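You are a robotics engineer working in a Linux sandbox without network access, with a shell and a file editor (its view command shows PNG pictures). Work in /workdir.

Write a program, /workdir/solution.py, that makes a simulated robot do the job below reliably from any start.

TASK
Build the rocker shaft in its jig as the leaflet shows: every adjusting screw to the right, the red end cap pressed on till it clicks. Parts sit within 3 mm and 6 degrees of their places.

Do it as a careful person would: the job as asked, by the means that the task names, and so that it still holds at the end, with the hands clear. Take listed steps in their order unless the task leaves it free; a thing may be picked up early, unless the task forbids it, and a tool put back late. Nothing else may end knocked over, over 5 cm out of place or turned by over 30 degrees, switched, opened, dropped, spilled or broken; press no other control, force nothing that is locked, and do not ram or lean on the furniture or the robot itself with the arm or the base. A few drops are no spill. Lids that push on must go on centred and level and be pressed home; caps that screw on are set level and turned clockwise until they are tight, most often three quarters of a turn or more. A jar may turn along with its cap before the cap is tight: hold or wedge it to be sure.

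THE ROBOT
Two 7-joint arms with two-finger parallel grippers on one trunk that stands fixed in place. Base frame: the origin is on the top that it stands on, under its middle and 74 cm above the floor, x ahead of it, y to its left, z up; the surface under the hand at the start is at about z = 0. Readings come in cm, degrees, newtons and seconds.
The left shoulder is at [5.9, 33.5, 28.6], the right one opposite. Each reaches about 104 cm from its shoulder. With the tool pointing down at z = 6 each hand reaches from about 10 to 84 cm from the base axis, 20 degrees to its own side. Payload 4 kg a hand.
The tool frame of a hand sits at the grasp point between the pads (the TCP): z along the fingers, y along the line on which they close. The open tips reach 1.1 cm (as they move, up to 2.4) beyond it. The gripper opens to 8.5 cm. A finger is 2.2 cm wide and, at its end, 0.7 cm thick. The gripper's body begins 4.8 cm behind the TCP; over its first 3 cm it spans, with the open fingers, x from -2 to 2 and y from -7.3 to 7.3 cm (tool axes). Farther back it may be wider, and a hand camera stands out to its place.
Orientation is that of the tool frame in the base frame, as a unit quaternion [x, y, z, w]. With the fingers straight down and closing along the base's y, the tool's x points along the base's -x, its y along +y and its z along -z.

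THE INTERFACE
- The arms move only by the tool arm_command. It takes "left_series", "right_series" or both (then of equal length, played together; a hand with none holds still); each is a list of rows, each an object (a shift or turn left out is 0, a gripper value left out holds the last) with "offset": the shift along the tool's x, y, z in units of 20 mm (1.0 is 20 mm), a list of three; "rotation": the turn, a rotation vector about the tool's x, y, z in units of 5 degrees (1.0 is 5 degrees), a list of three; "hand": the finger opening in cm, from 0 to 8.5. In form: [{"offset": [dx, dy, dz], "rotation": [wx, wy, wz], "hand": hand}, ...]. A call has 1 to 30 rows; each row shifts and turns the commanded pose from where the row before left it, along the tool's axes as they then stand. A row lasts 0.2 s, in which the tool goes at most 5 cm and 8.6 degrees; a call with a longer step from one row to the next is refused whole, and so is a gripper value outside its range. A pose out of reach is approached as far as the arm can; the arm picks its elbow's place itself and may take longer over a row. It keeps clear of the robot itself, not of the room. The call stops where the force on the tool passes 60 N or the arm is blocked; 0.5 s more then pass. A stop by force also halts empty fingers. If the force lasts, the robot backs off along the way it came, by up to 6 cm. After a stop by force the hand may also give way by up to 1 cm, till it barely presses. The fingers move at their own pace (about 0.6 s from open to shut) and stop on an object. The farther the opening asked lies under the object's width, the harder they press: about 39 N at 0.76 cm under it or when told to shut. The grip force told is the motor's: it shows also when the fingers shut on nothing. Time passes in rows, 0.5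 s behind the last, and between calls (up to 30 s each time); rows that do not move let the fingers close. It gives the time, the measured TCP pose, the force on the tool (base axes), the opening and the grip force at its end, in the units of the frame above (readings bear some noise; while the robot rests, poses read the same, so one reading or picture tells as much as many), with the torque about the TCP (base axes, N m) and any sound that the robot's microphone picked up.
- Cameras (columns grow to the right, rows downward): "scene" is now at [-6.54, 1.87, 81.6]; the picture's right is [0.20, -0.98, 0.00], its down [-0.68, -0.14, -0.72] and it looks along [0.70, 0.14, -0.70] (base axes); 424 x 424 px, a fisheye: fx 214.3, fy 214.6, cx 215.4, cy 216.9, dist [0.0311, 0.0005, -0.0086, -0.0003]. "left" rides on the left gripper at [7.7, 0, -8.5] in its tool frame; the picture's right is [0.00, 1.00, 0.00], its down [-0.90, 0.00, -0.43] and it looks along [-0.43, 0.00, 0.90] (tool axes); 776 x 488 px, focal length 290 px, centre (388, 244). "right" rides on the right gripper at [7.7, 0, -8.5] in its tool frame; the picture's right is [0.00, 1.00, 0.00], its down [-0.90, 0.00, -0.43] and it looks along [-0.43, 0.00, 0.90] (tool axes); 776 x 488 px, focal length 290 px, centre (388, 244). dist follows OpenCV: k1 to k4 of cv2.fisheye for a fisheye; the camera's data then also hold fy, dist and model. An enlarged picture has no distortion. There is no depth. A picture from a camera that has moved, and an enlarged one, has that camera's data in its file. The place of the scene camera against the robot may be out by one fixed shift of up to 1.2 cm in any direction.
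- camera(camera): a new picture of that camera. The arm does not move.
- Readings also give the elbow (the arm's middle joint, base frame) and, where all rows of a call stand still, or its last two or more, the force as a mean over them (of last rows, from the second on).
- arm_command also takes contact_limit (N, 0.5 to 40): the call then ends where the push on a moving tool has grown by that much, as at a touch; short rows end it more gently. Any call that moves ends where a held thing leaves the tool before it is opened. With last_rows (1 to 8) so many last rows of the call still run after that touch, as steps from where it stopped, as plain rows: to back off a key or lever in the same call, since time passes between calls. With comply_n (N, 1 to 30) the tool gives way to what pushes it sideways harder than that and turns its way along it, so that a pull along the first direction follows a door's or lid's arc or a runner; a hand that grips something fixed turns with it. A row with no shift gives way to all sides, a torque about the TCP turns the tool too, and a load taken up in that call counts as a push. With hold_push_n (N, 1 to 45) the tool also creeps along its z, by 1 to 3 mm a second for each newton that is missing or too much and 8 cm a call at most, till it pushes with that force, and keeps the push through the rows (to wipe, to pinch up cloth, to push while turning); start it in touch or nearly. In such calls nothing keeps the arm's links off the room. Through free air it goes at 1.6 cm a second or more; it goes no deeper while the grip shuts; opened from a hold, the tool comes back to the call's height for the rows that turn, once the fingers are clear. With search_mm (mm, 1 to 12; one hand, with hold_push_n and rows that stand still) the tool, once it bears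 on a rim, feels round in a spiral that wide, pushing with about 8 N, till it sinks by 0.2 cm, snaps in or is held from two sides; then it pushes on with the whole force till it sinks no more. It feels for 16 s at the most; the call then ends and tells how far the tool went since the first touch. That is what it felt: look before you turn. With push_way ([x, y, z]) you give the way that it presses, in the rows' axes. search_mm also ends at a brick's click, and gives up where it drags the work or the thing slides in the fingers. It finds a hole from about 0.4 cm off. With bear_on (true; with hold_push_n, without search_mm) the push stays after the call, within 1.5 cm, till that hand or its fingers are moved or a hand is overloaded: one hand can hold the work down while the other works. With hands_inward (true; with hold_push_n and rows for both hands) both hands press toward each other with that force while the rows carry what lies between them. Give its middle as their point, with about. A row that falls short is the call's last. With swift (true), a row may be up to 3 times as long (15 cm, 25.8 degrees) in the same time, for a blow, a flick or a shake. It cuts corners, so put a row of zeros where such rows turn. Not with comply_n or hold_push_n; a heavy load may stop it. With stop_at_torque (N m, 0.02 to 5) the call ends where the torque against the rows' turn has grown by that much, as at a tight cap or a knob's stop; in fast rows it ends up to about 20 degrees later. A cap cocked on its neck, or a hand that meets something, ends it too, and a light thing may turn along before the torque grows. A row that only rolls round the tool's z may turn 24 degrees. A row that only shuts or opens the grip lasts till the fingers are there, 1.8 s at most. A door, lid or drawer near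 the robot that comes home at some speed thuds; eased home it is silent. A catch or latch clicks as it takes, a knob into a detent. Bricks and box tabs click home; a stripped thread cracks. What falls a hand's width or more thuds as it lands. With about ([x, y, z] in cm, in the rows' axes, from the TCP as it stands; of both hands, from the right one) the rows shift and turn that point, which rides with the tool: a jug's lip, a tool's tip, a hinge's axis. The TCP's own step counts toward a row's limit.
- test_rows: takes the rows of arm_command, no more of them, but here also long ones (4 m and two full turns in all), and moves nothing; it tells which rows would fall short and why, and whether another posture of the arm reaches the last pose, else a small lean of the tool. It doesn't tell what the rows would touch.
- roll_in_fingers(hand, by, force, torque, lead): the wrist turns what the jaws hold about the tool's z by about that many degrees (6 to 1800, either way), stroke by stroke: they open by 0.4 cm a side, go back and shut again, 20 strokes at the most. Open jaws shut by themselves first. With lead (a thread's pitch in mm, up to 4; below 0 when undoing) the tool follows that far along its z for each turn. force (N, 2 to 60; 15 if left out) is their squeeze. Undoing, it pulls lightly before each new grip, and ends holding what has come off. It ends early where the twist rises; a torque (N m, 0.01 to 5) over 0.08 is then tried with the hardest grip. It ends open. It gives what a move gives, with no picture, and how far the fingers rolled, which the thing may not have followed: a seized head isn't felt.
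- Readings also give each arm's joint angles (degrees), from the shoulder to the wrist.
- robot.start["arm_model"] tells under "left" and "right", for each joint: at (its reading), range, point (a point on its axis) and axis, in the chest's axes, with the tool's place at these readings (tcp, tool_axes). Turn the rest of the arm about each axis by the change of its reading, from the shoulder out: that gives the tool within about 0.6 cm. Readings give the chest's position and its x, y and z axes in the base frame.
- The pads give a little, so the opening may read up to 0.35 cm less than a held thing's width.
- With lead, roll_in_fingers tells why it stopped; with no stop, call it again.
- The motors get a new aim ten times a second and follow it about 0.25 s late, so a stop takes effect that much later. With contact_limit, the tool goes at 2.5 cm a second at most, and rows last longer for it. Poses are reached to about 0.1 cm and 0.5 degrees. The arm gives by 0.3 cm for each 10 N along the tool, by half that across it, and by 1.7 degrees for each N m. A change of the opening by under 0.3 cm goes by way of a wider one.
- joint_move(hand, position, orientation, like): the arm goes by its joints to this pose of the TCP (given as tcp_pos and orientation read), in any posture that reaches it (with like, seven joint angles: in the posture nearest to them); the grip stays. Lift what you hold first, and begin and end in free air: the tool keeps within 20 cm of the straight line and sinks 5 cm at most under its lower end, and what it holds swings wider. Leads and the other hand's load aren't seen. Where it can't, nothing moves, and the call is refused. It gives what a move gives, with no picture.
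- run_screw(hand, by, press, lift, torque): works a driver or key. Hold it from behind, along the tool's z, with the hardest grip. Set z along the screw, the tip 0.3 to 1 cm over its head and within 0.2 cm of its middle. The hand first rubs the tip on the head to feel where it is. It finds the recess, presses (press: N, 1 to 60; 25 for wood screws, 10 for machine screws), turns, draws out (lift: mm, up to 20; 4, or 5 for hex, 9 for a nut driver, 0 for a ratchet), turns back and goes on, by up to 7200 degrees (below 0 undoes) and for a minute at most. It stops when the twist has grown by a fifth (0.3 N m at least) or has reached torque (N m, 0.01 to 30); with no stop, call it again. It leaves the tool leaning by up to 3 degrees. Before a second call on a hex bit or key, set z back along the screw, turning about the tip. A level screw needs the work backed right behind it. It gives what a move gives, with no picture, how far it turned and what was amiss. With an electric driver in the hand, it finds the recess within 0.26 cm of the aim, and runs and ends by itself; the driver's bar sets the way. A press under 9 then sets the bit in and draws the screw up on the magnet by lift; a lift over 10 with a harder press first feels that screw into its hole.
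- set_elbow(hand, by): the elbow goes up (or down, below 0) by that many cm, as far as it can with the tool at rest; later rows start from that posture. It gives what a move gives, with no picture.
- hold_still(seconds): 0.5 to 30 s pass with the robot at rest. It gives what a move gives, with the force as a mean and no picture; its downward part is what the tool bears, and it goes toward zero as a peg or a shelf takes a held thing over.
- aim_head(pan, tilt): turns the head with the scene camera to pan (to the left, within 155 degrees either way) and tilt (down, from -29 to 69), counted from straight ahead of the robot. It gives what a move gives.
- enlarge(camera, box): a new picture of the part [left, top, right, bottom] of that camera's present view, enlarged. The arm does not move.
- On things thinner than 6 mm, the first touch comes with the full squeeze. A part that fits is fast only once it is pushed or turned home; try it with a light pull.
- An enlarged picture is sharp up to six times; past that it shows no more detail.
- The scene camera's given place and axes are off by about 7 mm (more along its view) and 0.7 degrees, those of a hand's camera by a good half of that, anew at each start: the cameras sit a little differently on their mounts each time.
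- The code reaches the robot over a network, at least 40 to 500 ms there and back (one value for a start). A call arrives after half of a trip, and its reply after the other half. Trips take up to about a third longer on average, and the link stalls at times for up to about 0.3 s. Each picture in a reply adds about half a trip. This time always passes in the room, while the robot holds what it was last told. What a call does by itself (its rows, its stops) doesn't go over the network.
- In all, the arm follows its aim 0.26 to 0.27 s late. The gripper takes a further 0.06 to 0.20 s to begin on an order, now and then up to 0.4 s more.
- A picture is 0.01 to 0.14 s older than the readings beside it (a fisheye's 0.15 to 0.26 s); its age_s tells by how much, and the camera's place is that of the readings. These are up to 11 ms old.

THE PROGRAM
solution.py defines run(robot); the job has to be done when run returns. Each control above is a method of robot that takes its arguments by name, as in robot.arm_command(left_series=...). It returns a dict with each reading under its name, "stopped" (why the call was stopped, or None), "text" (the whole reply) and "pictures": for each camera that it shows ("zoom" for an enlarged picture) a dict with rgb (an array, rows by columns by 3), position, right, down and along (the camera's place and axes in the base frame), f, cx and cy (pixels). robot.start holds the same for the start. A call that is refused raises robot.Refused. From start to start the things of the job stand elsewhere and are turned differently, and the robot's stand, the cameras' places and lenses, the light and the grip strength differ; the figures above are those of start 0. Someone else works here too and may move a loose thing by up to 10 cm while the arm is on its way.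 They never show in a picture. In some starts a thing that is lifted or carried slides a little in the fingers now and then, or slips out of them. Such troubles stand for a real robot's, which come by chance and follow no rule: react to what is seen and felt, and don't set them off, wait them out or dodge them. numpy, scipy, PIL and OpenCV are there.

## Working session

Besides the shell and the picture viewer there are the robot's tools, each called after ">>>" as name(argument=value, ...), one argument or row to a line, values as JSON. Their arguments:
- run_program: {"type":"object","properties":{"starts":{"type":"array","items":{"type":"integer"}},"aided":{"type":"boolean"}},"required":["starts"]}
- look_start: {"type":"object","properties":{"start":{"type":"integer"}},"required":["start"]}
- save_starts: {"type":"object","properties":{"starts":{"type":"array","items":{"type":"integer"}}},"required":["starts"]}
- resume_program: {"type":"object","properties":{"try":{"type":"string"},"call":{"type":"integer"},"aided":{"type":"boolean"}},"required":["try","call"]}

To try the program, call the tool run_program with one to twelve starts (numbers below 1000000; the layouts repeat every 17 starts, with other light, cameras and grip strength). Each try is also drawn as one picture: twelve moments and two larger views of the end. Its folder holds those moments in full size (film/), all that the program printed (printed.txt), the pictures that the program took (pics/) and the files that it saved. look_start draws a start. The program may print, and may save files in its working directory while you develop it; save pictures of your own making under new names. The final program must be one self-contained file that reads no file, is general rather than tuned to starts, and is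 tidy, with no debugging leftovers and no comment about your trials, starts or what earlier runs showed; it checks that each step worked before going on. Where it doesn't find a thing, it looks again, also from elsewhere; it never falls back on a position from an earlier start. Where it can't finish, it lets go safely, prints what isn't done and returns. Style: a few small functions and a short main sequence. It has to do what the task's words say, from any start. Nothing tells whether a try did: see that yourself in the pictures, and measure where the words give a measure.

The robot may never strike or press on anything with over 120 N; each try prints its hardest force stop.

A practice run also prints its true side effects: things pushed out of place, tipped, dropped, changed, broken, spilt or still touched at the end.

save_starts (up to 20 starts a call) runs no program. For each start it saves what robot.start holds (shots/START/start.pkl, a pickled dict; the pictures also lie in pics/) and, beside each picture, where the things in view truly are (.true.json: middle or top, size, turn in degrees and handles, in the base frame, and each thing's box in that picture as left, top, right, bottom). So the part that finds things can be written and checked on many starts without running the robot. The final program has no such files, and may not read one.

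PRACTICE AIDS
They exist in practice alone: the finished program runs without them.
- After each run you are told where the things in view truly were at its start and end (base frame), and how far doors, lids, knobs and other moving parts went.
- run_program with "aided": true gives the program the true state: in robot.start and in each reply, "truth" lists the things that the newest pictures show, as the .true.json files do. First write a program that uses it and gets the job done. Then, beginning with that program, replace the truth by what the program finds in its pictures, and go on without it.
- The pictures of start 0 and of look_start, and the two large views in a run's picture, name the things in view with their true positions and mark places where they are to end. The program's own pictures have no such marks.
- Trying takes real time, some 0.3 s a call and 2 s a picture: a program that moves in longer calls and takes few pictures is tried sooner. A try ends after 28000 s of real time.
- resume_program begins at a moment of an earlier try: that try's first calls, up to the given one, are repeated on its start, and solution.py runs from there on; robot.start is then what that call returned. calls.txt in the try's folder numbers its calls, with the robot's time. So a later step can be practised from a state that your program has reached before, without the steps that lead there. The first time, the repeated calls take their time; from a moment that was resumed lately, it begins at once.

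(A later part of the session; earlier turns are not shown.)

```bash
cd /workdir && cat src/c_find.py src/d_arm.py
```

```text
# ---------------------------------------------------------------- finding things on the bench

PIXELS_PER_CM = 5
COLOURS = {"steel": (-0.25, 0.53, 0), "white": (-0.23, 0.52, 0.35), "black": (-0.08, 0.4, -0.8), "any": (0, 0, 0),
           "brass": (0.2, -0.8, -0.1), "copper": (0.8, -0.1, 0), "red": (0.9, 0, -0.9), "plate": (-0.42, 0.22, 0.2),
           "blue": (-0.42, 0.68, -0.05), "navy": (-0.47, 0.68, -0.8)}


@dataclass(eq=False)
class Thing:
    kind: Kind
    pose: np.ndarray
    clarity: float = 1.0  # how well its edges show, from 0 to 1
    evidence: float = 0.0  # the same, summed along the edges and counted from what chance would give

    @classmethod
    def judged(cls, kind, pose, views, screens):
        clarity, length = agreement(views, kind.solid, pose, screens)
        return cls(kind, pose, clarity, (clarity - 0.25) * length)

    @classmethod
    def fitted(cls, kind, pose, views, screens=(), freedom=None, pivot=np.eye(4)):
        """The thing with its edges fitted to the views. Unless told otherwise, it only slides and turns on the bench."""
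        level = abs(pose[2, 2]) > 0.999
        freedom = freedom or ((0.5, 0.5, 0, 0, 0, 0 if kind.round else 8) if level else (0.3, 0.3, 0.3, 6, 6, 6))
        return cls.judged(kind, fit(views, kind.solid, pose, freedom, screens, pivot)[0], views, screens)

    @property
    def place(self):
        return self.pose[:3, 3]

    @property
    def middle(self):
        return apply(self.pose, (self.kind.solid.low + self.kind.solid.high) / 2)

    @property
    def points(self):
        return apply(self.pose, self.kind.solid.points)

    @property
    def body(self):
        return self.kind.solid, self.pose


def surest(things):
    return max(things, key=lambda thing: thing.evidence, default=None)


class Plan:
    """Views taken from one spot, redrawn as seen straight down, with each colour measured against the bench's."""

    def __init__(self, views, low, high):
        eye, scale = views[0].pose[:3, 3], 2 * PIXELS_PER_CM
        ys, xs = np.mgrid[high[1]:low[1]:-1 / scale, low[0]:high[0]:1 / scale]
        rgb = np.zeros((*xs.shape, 3), np.float32)
        for view in views:
            pixels = view.project(np.dstack([xs, ys, 0 * xs])).astype(np.float32)
            seen = view.inside(pixels)
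            rgb[seen] = cv2.remap(view.rgb, pixels, None, cv2.INTER_LINEAR)[seen]
        centre = (eye[0] - low[0]) * scale, (high[1] - eye[1]) * scale
        self.view = View(rgb, shift(*eye) @ turn(x=180), scale * eye[2], centre, views[0].robot)
        self.sharpest = views if len(views) == 1 else [self.view]
        self.features, self.bench = self.colour_features(cv2.pyrDown(rgb))

    @staticmethod
    def colour_features(rgb):
        """Per pixel: redness, blueness, lightness and their energy, all zero on the bench; and the bench's mask."""
        logs = np.log(rgb + 6)
        tint = np.dstack([logs[..., 0] - logs[..., 1], logs[..., 2] - logs[..., 1]])
        seen = rgb.sum(-1) > 0
        warmth = tint[..., 0] - tint[..., 1]
        bench = seen & (warmth >= np.percentile(warmth[seen], 70))
        for _ in range(4):
            bench = seen & (norm(tint - np.median(tint[bench], 0), axis=-1) < 0.055)
        tint -= np.median(tint[bench], 0)
        light = logs[..., 1] - np.median(logs[..., 1][bench])
        tint /= norm(tint, axis=-1, keepdims=True) + 0.11
        light = np.interp(light, (-1.2, -0.6, 0.05, 0.3), (-1, 0, 0, 0.6)) * (norm(tint, axis=-1) > 0.3)
        features = np.dstack([tint, light]) * seen[..., None]
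        return np.dstack([features, (features ** 2).sum(-1)]).astype(np.float32), bench.astype(np.float32)

    def pixel(self, points):
        return self.view.project(points) / 2

    def point(self, pixels, z=0.0):
        rays = np.append((2 * np.asarray(pixels) - self.view.centre) / self.view.focal, np.ones((len(pixels), 1)), axis=1)
        return apply(self.view.pose, rays * (self.view.pose[2, 3] - z))

    def spots(self, colour, size, screens):
        """The pixels on the bench at which a patch of this colour and about this size stands out, the clearest first."""
        like = np.exp(-((self.features[..., :3] - COLOURS[colour]) ** 2).sum(-1) / 0.2).astype(np.float32)
        peak = cv2.GaussianBlur(like, (0, 0), size) - 0.8 * cv2.GaussianBlur(like, (0, 0), 3 * size)
        on_bench = cv2.blur(self.bench, (101, 101)) > 0.15
        rows, columns = np.nonzero((peak == cv2.dilate(peak, np.ones((15, 15)))) & (peak > 0.08) & on_bench)
        spots = np.c_[columns, rows][np.argsort(-peak[rows, columns])]
        return spots[~self.view.hidden(self.point(spots, 2.0), screens)]

    def match(self, solid, pose, reach, by_outline=False):
        """Slides a drawing of the solid by up to reach: how well it matches at best, and its pose there."""
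        rim = 12 if by_outline else 3
        origin = np.floor(self.pixel(apply(pose, solid.points)).min(0)).astype(int) - rim
        outlines = [self.pixel(apply(pose, corners)) - origin for corners in solid.corners]
        drawing = np.zeros((*(np.vstack(outlines).max(0).astype(int)[::-1] + rim + 1), 4), np.float32)
        eye = apply(inv(pose), self.view.pose[:3, 3])
        for colour, corners, pixels in zip(solid.colours, solid.corners, outlines):
            if colour != "any" or corners[0, 2] * (eye[2] - corners[0, 2]) > 0:
                paint = (*(2.0 * np.array(COLOURS[colour])), -1e-6 if colour == "any" else -1)
                cv2.fillConvexPoly(drawing, cv2.convexHull((pixels * 16).astype(np.int32)), paint, shift=4)
        around = (cv2.erode(drawing[..., 3], np.ones((2 * rim + 1,) * 2)) < 0) & (drawing[..., 3] == 0)
        if by_outline:
            features, drawing = self.bench, (drawing[..., 3] + around) / around.sum()
        else:
            features, energy = self.features, (drawing[..., :3] ** 2).sum() / 4
            drawing[around, :3] -= COLOURS[solid.colours[0]]
            drawing /= energy
        margin = int(reach * PIXELS_PER_CM)
        window = cv2.warpAffine(features, np.float32([[1, 0, margin - origin[0]], [0, 1, margin - origin[1]]]),
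                                tuple(np.array(drawing.shape[1::-1]) + 2 * margin), flags=cv2.INTER_NEAREST)
        _, best, _, at = cv2.minMaxLoc(cv2.matchTemplate(window, drawing.astype(np.float32), cv2.TM_CCORR))
        here, there = self.point([origin, origin + at - margin], pose[2, 3])
        return best, shift(*(there - here)) @ pose

    def best_match(self, solid, poses, reach, by_outline=False):
        return max((self.match(solid, pose, reach, by_outline) for pose in poses), key=lambda found: found[0])

    def find(self, kind, screens, rests=None, spots=None):
        """Whatever could be a thing of this kind, in any of the ways in which it can lie."""
        if spots is None:
            spots = self.spots(*(kind.patch or (kind.solid.colours[0], 4)), screens)[:10]
        found, tried = [], []
        for spot, rest in product(spots, rests or kind.rests):
            middle = Thing(kind, rest).middle
            x, y, _ = self.point([spot], middle[2])[0]
            yaws = [0] if kind.round and abs(rest[2, 2]) > 0.9 else range(0, 360, 15)
            poses = [shift(x, y) @ turn(z=yaw) @ shift(*-middle[:2]) @ rest for yaw in yaws]
            match, pose = self.best_match(kind.solid, poses, 1.5 + kind.length / 4)
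            if match > 0.2 and not any(np.allclose(pose, other, atol=0.2) for other in tried):
                tried.append(pose)
                thing = Thing.fitted(kind, pose, self.sharpest, screens)
                likely = 1 if rest is kind.rests[0] else 0.85
                found.append(replace(thing, evidence=thing.evidence * min(match / 0.6, 1) * likely))
        return [thing for thing in found if thing.clarity > 0.33 and thing.evidence > 0.7]

    def overlap(self, a, b):
        """The share of the smaller thing's outline that lies within the other's."""
        shapes = [cv2.convexHull(self.pixel(t.points).astype(np.float32)) for t in (a, b)]
        return cv2.intersectConvexConvex(*shapes)[0] / min(map(cv2.contourArea, shapes))

    def find_parts(self, wanted, screens):
        """The surest things of the wanted kinds. Other ways to lie are tried where a part isn't found upright."""
        wanted, kept = list(wanted), []
        for upright in True, False:
            hiding = screens + [thing.body for thing in kept]
            found = [thing for kind in dict.fromkeys(wanted) for thing in self.find(kind, hiding, kind.rests[:1] if upright else None)]
            for thing in sorted(found, key=lambda thing: -thing.evidence):
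                sure = thing.evidence > 0.1 * agreement([self.view], *thing.body, hiding)[1] or not upright
                if thing.kind in wanted and sure and all(self.overlap(thing, other) < 0.3 for other in kept):
                    kept.append(thing)
                    wanted.remove(thing.kind)
        return kept

    def find_leaflet(self, jig):
        pose = jig @ shift(y=25)
        for reach, spread in (60, 12), (8, 4), (3, 1.5):
            match, pose = self.best_match(LEAFLET.solid, [pose @ turn(z=k * spread) for k in range(-2, 3)], reach, by_outline=True)
        return Thing(LEAFLET, pose) if match > 0.12 else None

    def find_bin(self):
        """All the room that the dark blue bin could take up."""
        navy = (norm(self.features[..., :2] - COLOURS["navy"][:2], axis=-1) < 0.12) & (self.features[..., 2] < -0.4)
        outlines = cv2.findContours(navy.astype(np.uint8), cv2.RETR_EXTERNAL, cv2.CHAIN_APPROX_SIMPLE)[0]
        largest = max(outlines, key=cv2.contourArea, default=None)
        if largest is not None and cv2.contourArea(largest) > 800:
            corners = cv2.boxPoints(cv2.minAreaRect(largest))
            return Thing(Kind("bin", Solid(("navy", np.vstack([self.point(corners, z) for z in (0, 8)])), berth=1)), np.eye(4))

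    def find_wall(self, jig):
        """The wall behind the jig, which rises from the far edge of the bench."""
        rows, columns = np.nonzero(cv2.erode(self.bench, np.ones((7, 7))))
        points = apply(inv(jig), self.point(np.c_[columns, rows]))
        depths = np.histogram(points[np.abs(points[:, 0]) < 45, 1], np.arange(100))[0]
        return Thing(WALL, jig @ shift(y=max(30, np.flatnonzero(depths > 100).max() + 1)))


# ---------------------------------------------------------------- the arms

class Setback(Exception):
    """A step didn't go as meant; the hand is free again or can be opened, and the step may be tried anew."""


def tip_reach(width):
    """How far the fingertips stand beyond the TCP at this opening."""
    return 2.4 - 5.7 * (1 - np.sqrt(1 - (width / 11.4 - 0.105) ** 2))


@cache
def gripper(width, whole=True):
    """The hand with its camera in the tool's frame, or only its fingers."""
    tip, pad, pieces = tip_reach(width), width / 2, []
    for side in np.array([1, -1]):
        pieces += [box((-1.1, 1.1), (side * pad, side * (pad + 0.7)), (tip, tip - 3.75)),
                   box((-0.8, 0.8), (side * (pad + 0.7), side * (pad + 1.4)), (tip - 0.8, tip - 4)),
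                   np.vstack([box((-1.5, 1.5), (side * (pad + 0.4), side * (pad + 2)), (tip - 4,)),
                              box((-1.5, 1.5), (side * (pad + 3),), (tip - 4.4,)),
                              box((-1.95, 1.95), (side * 1.5, side * (6.2 + width / 8)), (-7, -8.5))])]
    pieces += [box((-2, 0), (-1.5, 1.5), (-4.8, -8)), box((0, 2), (-1.5, 1.5), (-4.8, -8)), drum(4, (-8.5, -17), sides=8),
               box((-5.5, -3), (-1.7, 1.7), (-8.3, -12)), box((6.4, 9.8), (-1.3, 1.3), (-8, -14)), box((3.5, 8), (-4.5, 4.5), (-14, -16.5))]
    return Solid(*[("black", piece) for piece in pieces[:None if whole else 6]], step=1.3)


@cache
def skin(solid):
    """Points that cover a solid closely enough to test it for collisions."""
    coarse = Solid(*zip(solid.colours, solid.corners), step=1.3)
    points = np.vstack([coarse.points, coarse.edges[:, :3]])
    return points[np.unique((points / 0.6).round(), axis=0, return_index=True)[1]]


def clearance(poses, points, obstacles, reach=2.0):
    """For each pose, how far the points that ride with it stay from the obstacles, up to reach."""
    middle = (points.min(0) + points.max(0)) / 2
    radius = norm(points - middle, axis=1).max() + reach
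    middles = apply(poses, middle[None])[:, 0]
    gaps = np.full(len(poses), reach)
    for solid, place in obstacles:
        back = inv(place)
        near = solid.distance(apply(back, middles), radius) < radius
        if near.any():
            gaps[near] = np.minimum(gaps[near], solid.distance(apply(back @ poses[near], points), reach).min(1))
    return gaps


class Chain:
    """The joints of one arm. Every method works on many postures at once."""

    def __init__(self, model, chest):
        self.points, self.axes = np.add(model["point"], chest), unit(np.array(model["axis"]))
        self.zero, self.limits = np.array(model["at"]), np.array(model["range"], float)
        self.tool = shift(*np.add(model["tcp"], chest))
        self.tool[:3, :3] = Rotation.from_matrix(np.transpose(model["tool_axes"])).as_matrix()
        self.screws = np.zeros((7, 4, 4))
        self.screws[:, :3, :3] = np.cross(np.eye(3), self.axes[:, None])
        self.screws[:, :3, 3] = np.cross(self.points, self.axes)
        self.foot = self.points[0] * [1, 1, 0]
        self.column = Solid(("white", rod(self.foot, self.foot + [0, 0, 34], 5.5)), berth=1.5), np.eye(4)

    def frames(self, joints):
        """The tool's pose, and a point and the axis of each joint."""
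        carried, points, axes = np.tile(np.eye(4), (len(joints), 1, 1)), [], []
        for screw, point, axis, turned in zip(self.screws, self.points, self.axes, np.radians(joints - self.zero).T[..., None, None]):
            points.append(carried[:, :3, :3] @ point + carried[:, :3, 3])
            axes.append(carried[:, :3, :3] @ axis)
            carried = carried @ (np.eye(4) + np.sin(turned) * screw + (1 - np.cos(turned)) * (screw @ screw))
        return carried @ self.tool, np.stack(points, 1), np.stack(axes, 1)

    def follow(self, joints, goals, steps, free=(1,) * 7):
        """The postures in which the goals are reached with the least motion, as the arm itself does; NaN if they aren't."""
        joints = np.array(joints, float)
        lost = np.isnan(joints).any(1)
        joints[lost] = self.zero
        for _ in range(steps):
            tools, points, axes = self.frames(joints)
            miss = np.c_[(goals[:, :3, 3] - tools[:, :3, 3]) / 30, np.radians(spin(goals @ inv(tools)))]
            slopes = np.dstack([np.cross(axes, tools[:, None, :3, 3] - points) / 30, axes]) * np.array(free)[:, None]
            step = (slopes @ np.linalg.solve(slopes.swapaxes(1, 2) @ slopes + 1e-3 * np.eye(6), miss[..., None]))[..., 0]
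            joints += np.degrees(step / np.maximum(1, 2 * np.abs(step).max(1, keepdims=True)))
        joints[lost | (norm(miss, axis=1) > 0.03)] = np.nan
        return joints

    def solve(self, goals, swivel):
        """Postures with the elbow up, swung aside by so much."""
        joints = np.tile([0.0, 20, swivel, 90, 0, 70, 0], (len(goals), 1))
        joints[:, 0] = heading((apply(goals, [[0, 0, -31]])[:, 0] - self.foot).T) * self.axes[0, 2] + swivel
        tools, _, axes = self.frames(joints)
        joints[:, 6] = np.einsum("nk,nk->n", spin(goals @ inv(tools)), axes[:, 6])
        return wrapped(self.follow(joints, goals, 14, free=(1, 1, 0, 1, 1, 1, 1)))

    def strain(self, joints, obstacles):
        """A cost for postures near a joint's end, a singularity or an obstacle; infinite where they won't do."""
        spare = np.minimum(joints - self.limits[:, 0], self.limits[:, 1] - joints).min(1)
        spare = np.nan_to_num(np.min([spare, joints[:, 3] - 12, joints[:, 5] - 8], axis=0))
        tools, points, _ = self.frames(np.nan_to_num(joints))
        knots = points[:, 1], points[:, 3], points[:, 5], apply(tools, [[0, 0, -18]])[:, 0]
        balls = np.stack([a + (b - a) * k for a, b in zip(knots, knots[1:]) for k in np.linspace(0.2, 1, 5)], 1)[:, 1:]
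        gap = np.min([solid.distance(apply(inv(place), balls), 10).min(1) for solid, place in obstacles], axis=0) - 6
        gap = np.minimum(gap, self.column[0].distance(balls[:, 7:], 10).min(1) - 6)
        return np.where((spare > 3) & (gap > 0), np.maximum(0, 15 - spare) / 10 + np.maximum(0, 3 - gap) / 3, np.inf)

    def bodies(self, joints, width):
        """The arm in one posture, as solids."""
        (tool,), (points,), _ = self.frames(np.array([joints]))
        knots = points[1], points[3], points[5], apply(tool, [0, 0, -15])
        links = Solid(*[("white", rod(a - 4 * unit(b - a), b + 4 * unit(b - a), 5.2)) for a, b in zip(knots, knots[1:])], berth=3)
        hand = Solid(*zip(gripper(width).colours, gripper(width).corners), berth=4)
        return [(self.column[0], np.eye(4)), (links, np.eye(4)), (hand, tool)]


class Arm:
    def __init__(self, robot, side):
        self.robot, self.side = robot, side
        self.chain = Chain(robot.start["arm_model"][side], robot.start["chest position"])
        self.read(robot.start)
        camera = View.of(robot.start["pictures"][side])
        self.camera = replace(camera, pose=inv(self.pose) @ camera.pose)
        self.mount = np.eye(4)  # how the camera really sits against its given place
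        self.jig = None  # the jig's pose as this hand has measured it
        self.parking = self.joints

    def read(self, reply):
        self.pose = shift(*reply[f"{self.side}_tcp_pos"])
        self.pose[:3, :3] = Rotation.from_quat(reply[f"{self.side}_orientation"]).as_matrix()
        self.joints = np.array(reply[f"{self.side}_joint angles"], float)
        self.width = reply[f"{self.side}_width"]
        return reply

    def command(self, rows, **options):
        return self.read(self.robot.arm_command(**{f"{self.side}_series": rows}, **options))

    def rows(self, poses, pace, most_turn=8.0):
        rows = []
        for here, there in zip([self.pose, *poses], poses):
            step = inv(here) @ there
            count = int(np.ceil(max(norm(step[:3, 3]) / pace, norm(spin(step)) / most_turn, 1)))
            part = spin(step) / count
            rows += [{"offset": (step[:3, 3] @ turn(*part * k)[:3, :3] / count / 2).tolist(), "rotation": (part / 5).tolist()}
                     for k in range(count)]
        return rows

    def move(self, *poses, pace=4.0, **options):
        """Goes straight from pose to pose, by so many cm a row, until something stops it."""
        rows = self.rows(poses, pace)
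        for first in range(0, len(rows), 30):
            reply = self.command(rows[first:first + 30], **options)
            if reply["stopped"]:
                break
        return reply

    def go(self, *poses, pace=4.0):
        """Like move, but the last pose must be reached."""
        stopped = self.move(*poses, pace=pace)["stopped"]
        distance, angle = apart(self.pose, poses[-1])
        if stopped or distance > 2 or angle > 5:
            raise Setback(stopped or "the arm fell short")

    def shifted(self, x=0.0, y=0.0, z=0.0):
        return shift(x, y, z) @ self.pose

    def settle(self, pose, point=(0, 0, 0), within=0.05):
        """Goes to the pose. The arm turns in coarse steps, so shifts alone then bring this point of the tool's frame into place."""
        self.go(pose, pace=1.5)
        for _ in range(5):
            miss = apply(pose, point) - apply(self.pose, point)
            if norm(miss * [1, 1, 0.5]) < within:
                break
            self.go(self.shifted(*0.75 * miss))

    def can_follow(self, poses):
        reply = self.robot.test_rows(**{f"{self.side}_series": self.rows(poses, 100, 90)})
        return "fall short" not in reply["text"]

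    def swing(self, joints):
        """Goes by the joints to this posture, in stages short enough to stay near the straight way."""
        start = self.joints
        count = int(np.ceil((np.abs(joints - start) / [60, 60, 60, 60, 90, 60, 120]).max()))
        for k in range(1, count + 1):
            posture = start + (joints - start) * k / count
            pose = self.chain.frames(posture[None])[0][0]
            try:
                reply = self.read(self.robot.joint_move(hand=self.side, position=pose[:3, 3].tolist(), like=posture.tolist(),
                                                        orientation=Rotation.from_matrix(pose[:3, :3]).as_quat().tolist()))
            except self.robot.Refused as refusal:
                raise Setback(str(refusal))
            if reply["stopped"] or np.abs(self.joints - posture).max() > 25:
                raise Setback(reply["stopped"] or "the arm took another posture")

    def grip(self, width):
        return self.command([{"hand": float(np.clip(width, 0, 8.5))}])

    def look(self, points, margin):
        """A picture from the hand, enlarged on these points and so many cm around them."""
        seen, frame = apply(inv(self.pose), np.reshape(points, (-1, 3))), np.array(self.camera.rgb.shape[1::-1])
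        pixels, rim = self.camera.project(seen), margin * self.camera.focal / norm(seen - self.camera.pose[:3, 3], axis=1)[:, None]
        low, high = (pixels - rim).min(0), (pixels + rim).max(0)
        half = frame / 2 * np.clip(((high - low) / frame).max(), 1 / 6, 1)
        middle = np.clip((low + high) / 2, half, frame - half)
        picture = self.robot.enlarge(camera=self.side, box=np.r_[middle - half, middle + half].tolist())["pictures"]["zoom"]
        return View.of(picture, [(gripper(round(self.width, 1), whole=False), self.pose)]).on(self.mount)
```

```bash
cd /workdir && cat src/e_plan.py src/f_cell.py
```

```text
# ---------------------------------------------------------------- choosing how to move

BENCH = Solid(("white", box((-300, 300), (-300, 300), (-20, 0)))), np.eye(4)
LEANS = (0, -20, 20, -33, 33, -45, 45)
LOOK_BACK = shift(z=-10)  # from the grasp to where the hand looks at a part
OVER_STACK = 20.5  # a height at which a carried part passes over everything in the jig


@dataclass
class Grasp:
    thing: Thing
    tool: np.ndarray
    width: float
    cost: float = 0.0

    @property
    def opening(self):
        return min(8.5, round(self.width + 1.2, 1))

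    @property
    def hold(self):
        """The part's pose in the tool's frame."""
        return inv(self.tool) @ self.thing.pose


@dataclass
class Goal:
    """Where a part is to go. It comes down from entry cm above and has to be led down to at least least cm above."""
    pose: np.ndarray
    entry: float
    least: float = 0.0
    cost: float = 0.0
    final: bool = True
    shun: tuple = (0, 0, 0)  # the line along which the hand's camera had better not look


@dataclass
class Job:
    arm: Arm
    grasp: Grasp
    goal: Goal
    posture: np.ndarray  # of the arm where it looks at the part
    way: list  # the tool's poses from the lift to above the goal
    cost: float


def pointing_down(yaw, tilt=0.0):
    """The tool with its fingers closing along this heading, tilted about that line."""
    return turn(z=yaw - 90) @ turn(y=180 + tilt)


def lowest(solid, pose):
    return apply(pose, solid.points)[:, 2].min()


def grasps(thing):
    """The ways to take a thing, with the fingertips as low as what it lies on allows."""
    kind, found = thing.kind, []
    thin = kind.height < 1
    on_peg = thin and abs(thing.place[2] - WASHER.rests[0][2, 3]) < 0.2
    floor = 0.95 if on_peg else lowest(*thing.body) + (0.03 if thin else 0.15)
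    for (point, direction, width, cost), side, tilt in product(kind.grips, (1, -1), LEANS):
        across = side * thing.pose[:3, :3] @ direction
        if abs(across[2]) < (0.14 if kind.round else 0.45):
            tool, tip = pointing_down(heading(across), tilt), tip_reach(width)
            pad = -0.8 * np.sign(tool[2, 0]) * (thin and tilt != 0), 0, tip - min(kind.height / 2 + 0.15, 0.95)
            tool[:3, 3] = apply(thing.pose, point) - apply(tool, pad)
            tool[2, 3] += max(0, floor - apply(tool, box((-1.1, 1.1), (0,), (tip,)))[:, 2].min())
            found.append(Grasp(thing, tool, width, cost + abs(tilt) / 20 + 2 * abs(across[2])))
    return found


def crowding(tools, width, obstacles, need):
    """A cost for how near the hand comes to the obstacles at each pose; infinite if nearer than need."""
    gaps = clearance(tools, skin(gripper(round(width, 1))), obstacles)
    return np.where(gaps > need, np.maximum(0, need + 1 - gaps), np.inf)


def postures(arm, tools, obstacles):
    """For each pose of the tool the arm's best posture and its cost."""
    swivels = np.array([0, -30, 30, -60, 60])
    joints = np.stack([arm.chain.solve(tools, swivel) for swivel in swivels])
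    costs = np.stack([arm.chain.strain(some, obstacles) for some in joints]) + np.abs(swivels)[:, None] / 60
    best = costs.argmin(0), np.arange(len(tools))
    return joints[best], costs[best]


def carrying_ways(grasp, goal):
    """Ways from the grasp to above the goal, each with a cost: low or high, straight or bent, rolling either way round."""
    solid, hold = grasp.thing.kind.solid, grasp.hold
    start, end = grasp.tool, shift(z=goal.entry) @ goal.pose @ inv(hold)
    span = (end - start)[:2, 3]
    aside = unit(span[::-1] * [1, -1])
    brink = max(0.0, 1 - 12 / norm(span + 1e-6))
    low, entry = lowest(*grasp.thing.body) + 5, lowest(solid, end @ hold)
    roll = wrapped(heading(end[:3, 1]) - heading(start[:3, 1]))
    shapes = (low, 0, 0), (low, 11, 0.3), (low, -11, 0.3), (OVER_STACK, 0, 0.5), (OVER_STACK + 3, 15, 0.8), (OVER_STACK + 3, -15, 0.8)
    for (height, bend, cost), yaw in product(shapes, (roll, roll - 360 * np.sign(roll))):
        way = []
        for along, out, turned, level in [(0, 0, 0, height), (brink / 2, 1, 1 / 3, height), (brink, 1, 2 / 3, height),
                                          (0.25 + 0.75 * brink, 0.75, 1, max(height, entry)), (1, 0, 1, max(height, entry))]:
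            tool = turn(z=yaw * turned) @ between(start, turn(z=-yaw) @ end, turned)
            tool[:2, 3] = start[:2, 3] + span * along + aside * bend * out
            tool[2, 3] += level - lowest(solid, tool @ hold)
            way.append(tool)
        yield [*way, end], cost + abs(yaw) / 180


def rehearse(arm, joints, ways, obstacles):
    """Follows many ways at once from these postures: the worst strain on each, and the tool's poses leg by leg."""
    strain, legs = np.zeros(len(ways)), []
    for a, b in zip(ways.swapaxes(0, 1), ways.swapaxes(0, 1)[1:]):
        distance, angle = apart(a, b)
        count = int(np.ceil(max(distance.max() / 4, angle.max() / 20, 1)))
        legs.append(np.stack([between(a, b, k / count) for k in range(1, count + 1)], 1))
        path = [joints := arm.chain.follow(joints, tools, 3) for tools in legs[-1].swapaxes(0, 1)]
        strain = np.maximum(strain, arm.chain.strain(np.vstack(path), obstacles).reshape(count, -1).max(0))
    return strain, legs


def best_way(arm, options, obstacles):
    """Of options, each a grasp, a goal, a posture and a cost, the job that the arm can do best; or None."""
    jobs = [Job(arm, grasp, goal, posture, way, cost + more)
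            for grasp, goal, posture, cost in options for way, more in carrying_ways(grasp, goal)]
    ways = np.array([[job.grasp.tool @ LOOK_BACK, job.grasp.tool, *job.way,
                      shift(z=job.goal.least - job.goal.entry) @ job.way[-1]] for job in jobs])
    strain, legs = rehearse(arm, np.array([job.posture for job in jobs]), ways, obstacles)
    best, costs = None, strain + [job.cost for job in jobs]
    for index in np.argsort(costs):
        if costs[index] >= (best.cost if best else np.inf):
            break
        job, grasp = jobs[index], jobs[index].grasp
        lift, tools = legs[1][index], np.vstack([leg[index] for leg in legs[2:-1]])
        tools = np.vstack([tools, between(tools[:-1], tools[1:], 0.5)])
        load = clearance(tools @ grasp.hold, skin(grasp.thing.kind.solid), obstacles).min()
        cost = costs[index] + max(crowding(tools, grasp.width, obstacles, 0.6).max(), crowding(lift, grasp.width, obstacles, 0.1).max())
        if load > 0.8 and cost < (best.cost if best else np.inf):
            best = replace(job, cost=cost)
    return best


def plan_job(arm, choices, goals, obstacles, from_here=False):
    """The best way for one arm to take a thing with one of these grasps and bring it to one of its goals; or None."""
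    obstacles, takes = [*obstacles, BENCH], []
    around = [*obstacles[:-1], arm.chain.column]
    for opening in {grasp.opening for grasp in choices}:
        some = [grasp for grasp in choices if grasp.opening == opening]
        tools = np.array([grasp.tool for grasp in some])
        costs = np.max([crowding(tools @ shift(z=-back), opening, around, 0.1 + back / 10) for back in (0, 2, 4, 7, 10)], axis=0)
        joints, strain = postures(arm, tools, obstacles)
        if from_here:
            joints, strain = np.tile(arm.joints, (len(some), 1)), 0
        joints = arm.chain.follow(joints, tools @ LOOK_BACK, 6)
        costs += np.maximum(strain, arm.chain.strain(joints, obstacles)) + np.where(clearance(tools, skin(gripper(opening)), [BENCH]) > 0, 0, np.inf)
        takes += [(grasp, posture, grasp.cost + cost) for grasp, posture, cost in zip(some, joints, costs) if cost < np.inf]
    pairs = []
    for (grasp, posture, cost), goal in product(takes, goals):
        tool = shift(z=goal.least) @ goal.pose @ inv(grasp.hold)
        if lean(tool) > 129 and abs(tool[2, 1]) < 0.5:
            cost += goal.cost + abs(tool[:3, 0] @ goal.shun) + (180 - lean(tool)) / 30 + apart(grasp.tool, tool)[1] / 180
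            pairs.append((grasp, goal, posture, cost, tool))
    pairs.sort(key=lambda pair: pair[3])
    for first in range(0, min(len(pairs), 900), 150):
        some = pairs[first:first + 150]
        costs = np.array([pair[3] for pair in some]) + postures(arm, np.array([pair[4] for pair in some]), obstacles)[1]
        for width in {grasp.width for grasp, *_ in some}:
            rows = [i for i, pair in enumerate(some) if pair[0].width == width]
            costs[rows] += crowding(np.array([some[i][4] for i in rows]), width + 0.5, around, 0.05) / 2
        order = [i for i in np.argsort(costs) if costs[i] < np.inf]
        for group in order[:4], order[4:40:3]:
            job = group and best_way(arm, [(*some[i][:3], costs[i]) for i in group], obstacles)
            if job:
                return job


def plan_swing(arm, goal, obstacles):
    """Postures by which the empty hand gets to the goal posture without touching anything; or None."""
    here, obstacles, hand = arm.joints, [*obstacles, BENCH], skin(gripper(round(arm.width, 1)))
    ends = arm.chain.frames(np.array([here, goal]))[0]
    end_gaps = clearance(ends, hand, [*obstacles, arm.chain.column], 3)

    def free(a, b):
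        path = np.linspace(a, b, int(np.abs(b - a).max() / 2.5) + 2)
        if not (np.isfinite(arm.chain.strain(path, obstacles)) | (np.abs(path - here).max(1) < 12)).all():
            return False
        tools = arm.chain.frames(path)[0]
        need = (end_gaps - 0.2 + norm(tools[:, None, :3, 3] - ends[:, :3, 3], axis=-1) / 10).min(1)
        return (clearance(tools, hand, [*obstacles, arm.chain.column], 3) > np.minimum(need, 2.5)).all()

    rng = np.random.default_rng(0)
    raised = [arm.chain.follow([here, goal], shift(z=rise) @ ends, 10) for rise in (6, 14)]
    scattered = [here + (goal - here) * rng.random() + rng.normal(0, [25, 20, 15, 20, 15, 15, 15]) * (0.3 + k / 150) for k in range(200)]
    trees = [[here]], [[goal]]
    for via in [goal, *np.vstack(raised), *scattered]:
        if np.isfinite(via).all():
            nearest = [sorted(tree, key=lambda path: norm(path[-1] - via) + 60 * len(path))[:3] for tree in trees]
            links = [next((path + [via] for path in paths if free(path[-1], via)), None) for paths in nearest]
            if all(links):
                return links[0][1:] + links[1][-2::-1]
            for tree, link in zip(trees, links):
                tree += [link] if link else []


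# ---------------------------------------------------------------- what is known about the bench

class Cell:
    """The two arms, the head camera, and everything that has been found on the bench."""

    def __init__(self, robot):
        self.robot = robot
        self.arms = [Arm(robot, side) for side in ("left", "right")]
        robot.aim_head(pan=0, tilt=69)
        self.head = View.of(robot.camera(camera="scene")["pictures"]["scene"])
        self.head_error = np.eye(4)
        self.fixtures = {}  # by name
        self.loose, self.built = [], []
        self.failures = []  # the arm and the tool's pose of each grasp that went wrong
        self.plan = None  # the head's last view of the whole bench

    @property
    def jig(self):
        return self.fixtures["jig"].pose

    def bodies(self, without=None):
        return [(MAST, np.eye(4))] + [t.body for t in [*self.fixtures.values(), *self.loose, *self.built] if t is not without]

    def obstacles(self, arm, without=None, parked=True):
        other = self.arms[arm is self.arms[0]]
        return self.bodies(without) + other.chain.bodies(other.parking if parked else other.joints, 8.5)

    def update(self, old, new=None):
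        self.loose = [thing for thing in self.loose if thing is not old] + ([new] if new else [])

    def enlarged(self, middle, half):
        middle = np.add(self.head.centre, np.multiply(middle, self.head.focal))
        half *= self.head.focal
        picture = self.robot.enlarge(camera="scene", box=np.r_[middle - half, middle + half].tolist())["pictures"]["zoom"]
        view = View.of(picture, [body for arm in self.arms for body in arm.chain.bodies(arm.joints, round(arm.width, 1))])
        return replace(view, pose=self.head_error @ view.pose)

    def jig_view(self, height=8.0):
        """A close view from the head of the jig, or of what is so high above it."""
        ray = unit(apply(inv(self.head_error @ self.head.pose), apply(self.jig, [0, 0, height])))
        return self.enlarged(unit(ray[:2]) * np.arccos(ray[2]), 0.165)

    def survey(self):
        """Finds the fixtures and the parts that are still to be built in, as the head sees them."""
        tiles = [self.enlarged((across, down), 0.26) for down in (-0.245, 0.245) for across in (-0.495, 0, 0.495)]
        plan = self.plan = Plan(tiles, (-25, -75), (90, 70))
        self.loose = []
        if "jig" not in self.fixtures:
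            jig = surest(plan.find(JIG, self.bodies()))
            if not jig or jig.evidence < 10:
                raise Setback("the jig is not in view")
            self.fixtures.update(jig=jig, wall=plan.find_wall(jig.pose))
        self.fixtures.update({thing.kind.name: thing for thing in (plan.find_leaflet(self.jig), plan.find_bin()) if thing})
        for kind in SHAFT_HOLDER, WASHER_HOLDER:
            holder = surest(plan.find(kind, self.bodies(self.fixtures.get(kind.name))))
            if holder and holder.evidence > 1.5:
                self.fixtures[kind.name] = holder
        wanted = ORDER[len(self.built):]
        if SHAFT in wanted and SHAFT_HOLDER.name in self.fixtures:
            shaft = Thing.fitted(SHAFT, self.fixtures[SHAFT_HOLDER.name].pose @ SHAFT.rests[0], [plan.view], self.bodies())
            if shaft.clarity > 0.3:
                self.loose, wanted = [shaft], wanted[1:]
        self.loose += plan.find_parts(wanted, self.bodies())

    def send(self, arm, posture):
        """Brings the empty hand to a posture; the other arm makes room first."""
        other = self.arms[arm is self.arms[0]]
        for mover, goal in (other, other.parking), (arm, posture):
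            if np.abs(mover.joints - goal).max() > 3:
                stops = plan_swing(mover, goal, self.obstacles(mover, parked=False))
                if stops is None:
                    raise Setback("the arm has no free way")
                for stop in stops:
                    mover.swing(stop)

    def park(self):
        """Takes both hands out of the way, first the one that is nearer to the middle."""
        self.send(*[(arm, arm.parking) for arm in sorted(self.arms, key=lambda arm: abs(arm.pose[1, 3]))][1])

    def choose_parking(self, arm):
        outward = np.sign(arm.chain.foot[1])
        tools = np.array([shift(*arm.chain.foot) @ turn(z=outward * bearing) @ shift(27, 0, 46) @ pointing_down(-90)
                          for bearing in range(60, -31, -15)])
        joints = arm.chain.solve(tools, 0)
        costs = arm.chain.strain(joints, self.bodies()) + crowding(tools, 8.5, self.bodies(), 1.5)
        arm.parking = joints[np.argmin(costs + np.arange(len(costs)) / 10)]

    def view_from(self, arm, point, distance, bearings):
        """Brings the hand's camera to look down at a point from the first of the bearings that is handy."""
        aim = unit(np.array([-0.4, 0, 0.92])) * distance + arm.camera.pose[:3, 3]
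        tools = np.array([shift(*point) @ pointing_down(bearing - 90, tilt) @ shift(*-aim) for bearing in bearings for tilt in (0, 15, -15)])
        obstacles = self.obstacles(arm)
        joints, costs = postures(arm, tools, obstacles)
        costs += crowding(tools, 8.5, [*obstacles, arm.chain.column], 1.9) + np.arange(len(tools)) / 5
        if costs.min() == np.inf:
            return False
        self.send(arm, joints[costs.argmin()])
        return True

    def search(self, kind):
        """Looks for a part with the hands' cameras, first where most of the bench is hidden from the head."""
        grid = apply(self.jig, box(range(-42, 43, 2), range(-36, 19, 2), (1,)))
        hidden = grid[self.plan.view.hidden(grid, [self.fixtures["jig"].body, (MAST, np.eye(4))])]
        points = apply(self.jig, box((-30, -12, 12, 30), (-26, -8, 10), (0,)))
        for point in sorted(points, key=lambda point: -(norm(hidden - point, axis=1) < 16).sum()):
            for arm in sorted(self.arms, key=lambda arm: norm(arm.pose[:3, 3] - point)):
                if self.view_from(arm, point, 32, range(0, 360, 45)):
                    found = Plan([arm.look(point, 21)], point[:2] - 30, point[:2] + 30).find_parts([kind], self.bodies())
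                    self.loose += found
                    if found:
                        return found
                    break
        raise Setback(f"no {kind.name} is to be seen")

    def calibrate(self, arm):
        """Looks at the jig from several sides, which tells both where it is and how the camera sits on the hand."""
        views, places, yaw = [], [], heading(self.jig[:3, 0])
        middle = apply(self.jig, [0, 0, 4])
        for bearing in 20, -70, -160:
            if self.view_from(arm, middle, 31, [yaw + bearing + more for more in (0, 20, -20, 40, -40)]):
                view = arm.look(middle, 13.5)
                _, pose = Plan([view], middle[:2] - 22, middle[:2] + 22).best_match(JIG.solid, [self.jig], 4)
                views.append(view)
                places.append(Thing.fitted(JIG, pose, [view], self.bodies(self.fixtures["jig"])).pose)
        if len(views) < 2:
            raise Setback("the hand cannot get to see the jig")
        pose = shift(*np.mean([place[:3, 3] - places[0][:3, 3] for place in places], axis=0)) @ places[0]
        mount = shift(*np.mean([(pose - place)[:3, 3] @ view.pose[:3, :3] for view, place in zip(views, places)], axis=0))
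        for _ in range(2):
            pose, more = fit([view.on(mount) for view in views], JIG.solid, pose, (0.5, 0.5, 0, 0, 0, 1), camera_freedom=(0.4,) * 6)
            mount = mount @ more
        if agreement([view.on(mount) for view in views], JIG.solid, pose)[0] < 0.42:
            raise Setback("the views of the jig don't agree")
        arm.jig, arm.mount = pose, arm.mount @ mount

    def align_head(self):
        """Corrects the head camera's place by the jig, which the hands have measured."""
        view = self.jig_view()
        seen = self.jig
        for freedom in (0.5, 0.5, 0.5, 0, 0, 1), (0.5, 0.5, 1, 0.7, 0.7, 1):
            seen = fit([view], JIG.solid, seen, freedom)[0]
        self.fixtures["jig"] = Thing(JIG, between(self.arms[0].jig, self.arms[1].jig, 0.5))
        self.head_error = self.jig @ inv(seen)

    def get_ready(self):
        self.survey()
        for arm in self.arms:
            self.choose_parking(arm)
        for arm in sorted(self.arms, key=lambda arm: abs(arm.pose[1, 3])):
            self.calibrate(arm)
        self.park()
        self.align_head()
        self.survey()
```

```bash
cd /workdir/dev && cat z_dev.py t.py rp.py grab.py e1.py calls.py; cat ../mk.sh; ls ../cases | head -100; ls ../runs
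```

```text
# ================================================================ development logging
import pickle as _pickle, time as _time, traceback as _tb
np.set_printoptions(precision=2, suppress=True, linewidth=200)
_NAMES = {'rocker shaft': SHAFT, 'thrust washer': WASHER, 'inlet rocker': INLET, 'exhaust rocker': EXHAUST, 'rocker pedestal': PEDESTAL,
          'spacer tube': SPACER, 'end cap': CAP}
_S = {'n': 0, 't': 0.0, 'truth': [], 'log': []}


def _d(p):
    return np.r_[p[:3, 3], heading(p[:3, 0]), lean(p)]


def _say(*a):
    _print(f"[{_S['n']} {_S['t']:.0f}s]", *a, file=_S.get('out'), flush=True)


import builtins as _b
_print = _b.print


def print(*a):
    if _S.get('out'):
        _say('>>>', *a)
    _print(*[str(x)[-130:] if _S.get('out') else x for x in a])


def _true(kind, place):
    c = [x for x in _S['truth'] if _NAMES.get(x['name']) is kind]
    if c:
        x = min(c, key=lambda x: norm(np.subtract(x['centre'], place)))
        return f"TRUE {x['centre']} {x['yaw']} {x['tilt']}"
    return ''


def _strip(r):
    return {**r, 'pictures': {k: {a: b for a, b in p.items() if a != 'rgb'} for k, p in r.get('pictures', {}).items()}}


class _Rec:
    def __init__(self, robot):
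        self._r, self.start, self.Refused = robot, robot.start, robot.Refused
        _S['log'].append(('start', {}, _strip(robot.start)))

    def __getattr__(self, name):
        def call(**kw):
            _S['n'] += 1
            try:
                r = getattr(self._r, name)(**kw)
            except self.Refused as e:
                _S['log'].append((name, kw, str(e)))
                _say('REFUSED', name, str(e)[:150])
                raise
            _S['log'].append((name, kw, _strip(r)))
            _S['t'] = r.get('time_s', _S['t'])
            if r.get('truth'):
                _S['truth'] = r['truth']['things'] if isinstance(r['truth'], dict) else r['truth']
            heard = [l for l in r['text'].split('\n') if 'heard' in l]
            if r.get('stopped') or heard:
                _say(name, 'STOP', str(r.get('stopped'))[:110], heard or '')
            return r
        return call


def _wrap(name, show, owner=None):
    f = getattr(owner, name) if owner else globals()[name]

    def g(*a, **k):
        t = _time.process_time()
        r = f(*a, **k)
        s = show(r, *a, **k)
        if s:
            _say(name, s, f"({_time.process_time() - t:.1f})")
        return r
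    setattr(owner, name, g) if owner else globals().__setitem__(name, g)


def _th(t):
    return f"{t.kind.name} {_d(t.pose)} c{t.clarity:.2f} {_true(t.kind, t.middle)}" if t else 'None'


def _job(j):
    if not j:
        return 'None'
    g = j.grasp
    P = j.goal.pose @ inv(g.hold)
    return (f"{j.arm.side[0]} cost {j.cost:.1f} lean {180 - lean(g.tool):.0f}>{180 - lean(P):.0f} w{g.width} z{j.way[1][2, 3]:.0f} "
            f"q{j.posture.round().astype(int)}" + ('' if j.goal.final else ' SETDOWN'))


def _hold(r, cell, arm, grasp, *a):
    e = inv(grasp.hold) @ r
    return f"w{arm.width} d{(r - grasp.hold)[:3, 3]} rot{spin(r @ inv(grasp.hold))} part {_d(arm.pose @ r)} {_true(grasp.thing.kind, (arm.pose @ r)[:3, 3])}"


_wrap('choose_job', lambda r, *a, **k: _job(r))
_wrap('examine', lambda r, *a: _th(r[1]))
_wrap('measure_hold', _hold)
_wrap('on_shaft', lambda r, c, i, v: f"{_th(r)} dz {(r.pose - seat(c.jig, i))[2, 3]:.2f} dyaw {heading((inv(c.jig) @ r.pose)[:3, 0]):.1f} each {[round(float(agreement([x], *r.body, [c.fixtures['jig'].body] + [t.body for t in c.built[:i]])[0]), 2) for x in v]}")
_wrap('take', lambda r, cell, job, *a: f"w{job.arm.width}")
_wrap('lower', lambda r, cell, job: f"{r} tcp {job.arm.pose[:3, 3]}")
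_wrap('calibrate', lambda r, c, arm: f"{arm.side} jig {_d(arm.jig)} mount {arm.mount[:3, 3]} {spin(arm.mount)}", Cell)
_wrap('survey', lambda r, c: f"{list(c.fixtures)} " + ' '.join(f"{t.kind.name[:3]}{t.place.round().astype(int)}{'' if lean(t.pose) < 5 else '/%d' % lean(t.pose)}" for t in c.loose), Cell)
_run = run


def run(robot):
    if type(robot).__name__ != 'Replay':
        _S['out'] = open('dev.txt', 'w')
    try:
        _run(_Rec(robot))
    except Exception:
        print(_tb.format_exc())
    finally:
        _say('END')
        if type(robot).__name__ != 'Replay':
            _pickle.dump(_S['log'], open('log.pkl', 'wb'))
import sys,glob,pickle,time
sys.path.insert(0,'/workdir/dev')
from mont import mont
for _f in sorted(glob.glob('/workdir/src/*.py')): exec(compile(open(_f).read(),_f,'exec'))
np.set_printoptions(precision=3,suppress=True,linewidth=170)
def draw(view,items,screens=(),k=1,im=None,col=(0,255,0)):
    if im is None: im=cv2.resize(view.rgb.astype(np.uint8)[...,::-1],None,fx=k,fy=k,interpolation=cv2.INTER_CUBIC)
    for s,p in items:
        for u in outline(view,s,p,screens)[2]: cv2.circle(im,tuple((((u+.5)*k-.5)*16).round().astype(int)),14,col,-1,cv2.LINE_AA,4)
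    return im
def crop(view,im,s,p,k,pad=15):
    u=view.project(apply(p,s.points))*k; lo=np.maximum(u.min(0)-pad,0).astype(int); hi=(u.max(0)+pad).astype(int)
    return im[lo[1]:hi[1],lo[0]:hi[0]]
def desc(p): return np.r_[p[:3,3],heading(p[:3,0]),lean(p)]
"""replay: from rp import *; go('runs/013_start0', stop=call)"""
import t as T
exec(compile(open('/workdir/dev/z_dev.py').read(),'z_dev','exec'),T.__dict__)
from t import *
S=_S=T._S; NAMES=T._NAMES
from PIL import Image
class Done(BaseException): pass
class Replay:
    replay=True
    class Refused(Exception): pass
    def __init__(s,d,stop=10**9):
        s.d=glob.glob(f'/workdir/runs/{d}*')[0]; s.log=pickle.load(open(s.d+'/log.pkl','rb')); s.i=0; s.stop=stop; s.files={k:sorted(glob.glob(f'{s.d}/pics/*_{k}.png')) for k in ('zoom','scene','left','right')}; s.start=s.reply(0)
    def reply(s,i):
        r=s.log[i][2]
        if isinstance(r,str): raise s.Refused(r)
        return {**r,'pictures':{k:{**p,'rgb':np.array(Image.open(s.files[k][sum(k in x[2]['pictures'] for x in s.log[:i] if not isinstance(x[2],str))]).convert('RGB'))} for k,p in r['pictures'].items()}}
    def __getattr__(s,name):
        def call(**kw):
            s.i+=1
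            if s.i>s.stop or s.i>=len(s.log): raise Done()
            if s.log[s.i][0]!=name: print('DIVERGED',s.i,name,s.log[s.i][0]); raise Done()
            return s.reply(s.i)
        return call
def go(d,stop=10**9):
    _S.update(n=0,log=[])
    try: run(Replay(d,stop))
    except Done: pass
"""replay runs, keep the inputs of the perception steps in /workdir/cases/<run>.pkl"""
from rp import *
import rp, os, io
CONST={n:v for n,v in T.__dict__.items() if isinstance(v,(Kind,Solid))}
CONST.update({n+'.solid':v.solid for n,v in list(CONST.items()) if isinstance(v,Kind)})
IDS={id(v):n for n,v in CONST.items()}
class P(pickle.Pickler):
    def persistent_id(s,o): return IDS.get(id(o)) or ('robot' if type(o).__name__ in('_Rec','Replay','Plan') else None)
class U(pickle.Unpickler):
    def persistent_load(s,n): return CONST.get(n)
def dumps(o): b=io.BytesIO(); P(b).dump(o); return b.getvalue()
def loads(b): return U(io.BytesIO(b)).load()
class Tape(Replay):
    def __init__(s,d,i): super().__init__(d); s.i=i
def cases(pattern,name,kind=None):
    """yields (run, call, args with a robot that replays from there, truth)"""
    for f in sorted(glob.glob(f'/workdir/cases/{pattern}*.pkl')):
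        run_=os.path.basename(f)[:-4]; tape=None
        for n,i,k,b in pickle.load(open(f,'rb')):
            if n==name and (kind is None or k==kind):
                a=loads(b); tape=tape or Tape(run_,i); tape.i=i; a[0].robot=tape
                for arm in a[0].arms: arm.robot=tape
                tr=tape.log[i+1][2].get('truth') or []
                yield run_,i,a,(tr['things'] if isinstance(tr,dict) else tr)
def true_pose(tr,kind,near):
    c=[x for x in tr if NAMES.get(x['name']) is kind]
    return min(c,key=lambda x:norm(np.subtract(x['centre'],near))) if c else None
if __name__=='__main__':
    os.makedirs('/workdir/cases',exist_ok=True); C=[]
    def hook(name,kind):
        f=getattr(T,name)
        def g(*a,**k):
            cell=a[0]; keep=cell.head.rgb; cell.head.rgb=np.zeros((1,1,3))
            for arm in cell.arms: arm.camera.rgb=np.zeros((488,776,0))
            C.append((name,S['n'],kind(*a).name,dumps(a))); cell.head.rgb=keep
            return f(*a,**k)
        setattr(T,name,g)
    hook('examine',lambda c,a,t:t.kind); hook('measure_hold',lambda c,a,g,*e:g.thing.kind); hook('on_shaft',lambda c,i,*v:ORDER[i])
    for d in sys.argv[1:]:
        C.clear(); S['out']=open('/dev/null','w'); go(d); pickle.dump(C,open(f'/workdir/cases/{d}.pkl','wb')); sys.stdout.write(f"{d} {len(C)} {S['n']}\n")
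from grab import *
M=T.measure_hold.__closure__[0].cell_contents if False else None
ims=[];lab=[]
S['out']=open('/dev/null','w')
for run_,i,a,tr in cases(sys.argv[1],'measure_hold',sys.argv[2] if sys.argv[2]!='-' else None):
    cell,arm,g,e=a[:4]; look=arm.look; got=[]
    arm.look=lambda *x: got.append(look(*x)) or got[-1]
    t0=time.time(); r=T.measure_hold(*a); k=g.thing.kind; t=Thing.judged(k,arm.pose@r,got,cell.bodies()); x=true_pose(tr,k,t.middle)
    d=t.middle-x['centre']; tilt=min(lean(t.pose),180-lean(t.pose))
    bad=norm(d[:2])>.15 or abs(tilt-x['tilt'])>1.5 or t.clarity<.45
    if bad or len(sys.argv)>3:
        sys.stdout.write(f"{len(ims)} {run_} {i} {k.name[:7]} w{g.width} lean{180-lean(arm.pose):.0f} d{d.round(2)} tilt {tilt:.1f}/{x['tilt']} yaw {heading(t.pose[:3,0]):.0f}/{x['yaw']} c{t.clarity:.2f} {time.time()-t0:.1f}s\n")
        ims.append(draw(got[0],[t.body],cell.bodies(),k=1))
if ims: mont(ims[:12],3,560)
import pickle,sys,glob,numpy as np
d=glob.glob(f'/workdir/runs/{sys.argv[1]}*')[0]; L=pickle.load(open(d+'/log.pkl','rb'))
for i in range(int(sys.argv[2]),min(int(sys.argv[3])+1,len(L))):
    n,kw,r=L[i]
    if isinstance(r,str): print(i,n,'REFUSED',r[:200]); continue
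    h=kw.get('hand') or ('left' if 'left_series' in kw else 'right' if 'right_series' in kw else None)
    if h and f'{h}_tcp_pos' in r: print(i,n[:5],h[0],len(kw.get(h+'_series',[])),{k:v for k,v in kw.items() if k in('contact_limit','search_mm')} or '',r['time_s'],r[f'{h}_tcp_pos'],'F',r[f'{h}_force'],'w',r[f'{h}_width'],r[f'{h}_grasp_force'],(r['stopped'] or '')[:60])
    else: print(i,n,r['text'][:150] if n=='test_rows' else '')
#!/bin/sh
cd /workdir; cat src/*.py > solution.py; [ "$1" = final ] || cat dev/z_dev.py >> solution.py; python3 -m py_compile solution.py && wc -l solution.py
017_start0.pkl
017_start17.pkl
017_start6.pkl
002_start3
003_start3
004_start0
005_start0
006_start0
007_start0
008_start0
009_start17
009_start18
009_start19
009_start20
009_start21
009_start22
009_start23
009_start24
009_start25
010_start26
010_start27
010_start28
010_start29
010_start30
010_start31
010_start32
010_start33
011_start0
011_start17
011_start34
011_start51
012_start0
013_start0
013_start1
013_start4
013_start6
014_start0
014_start4
015_start0
016_start0
017_start0
017_start17
017_start4
017_start6
```

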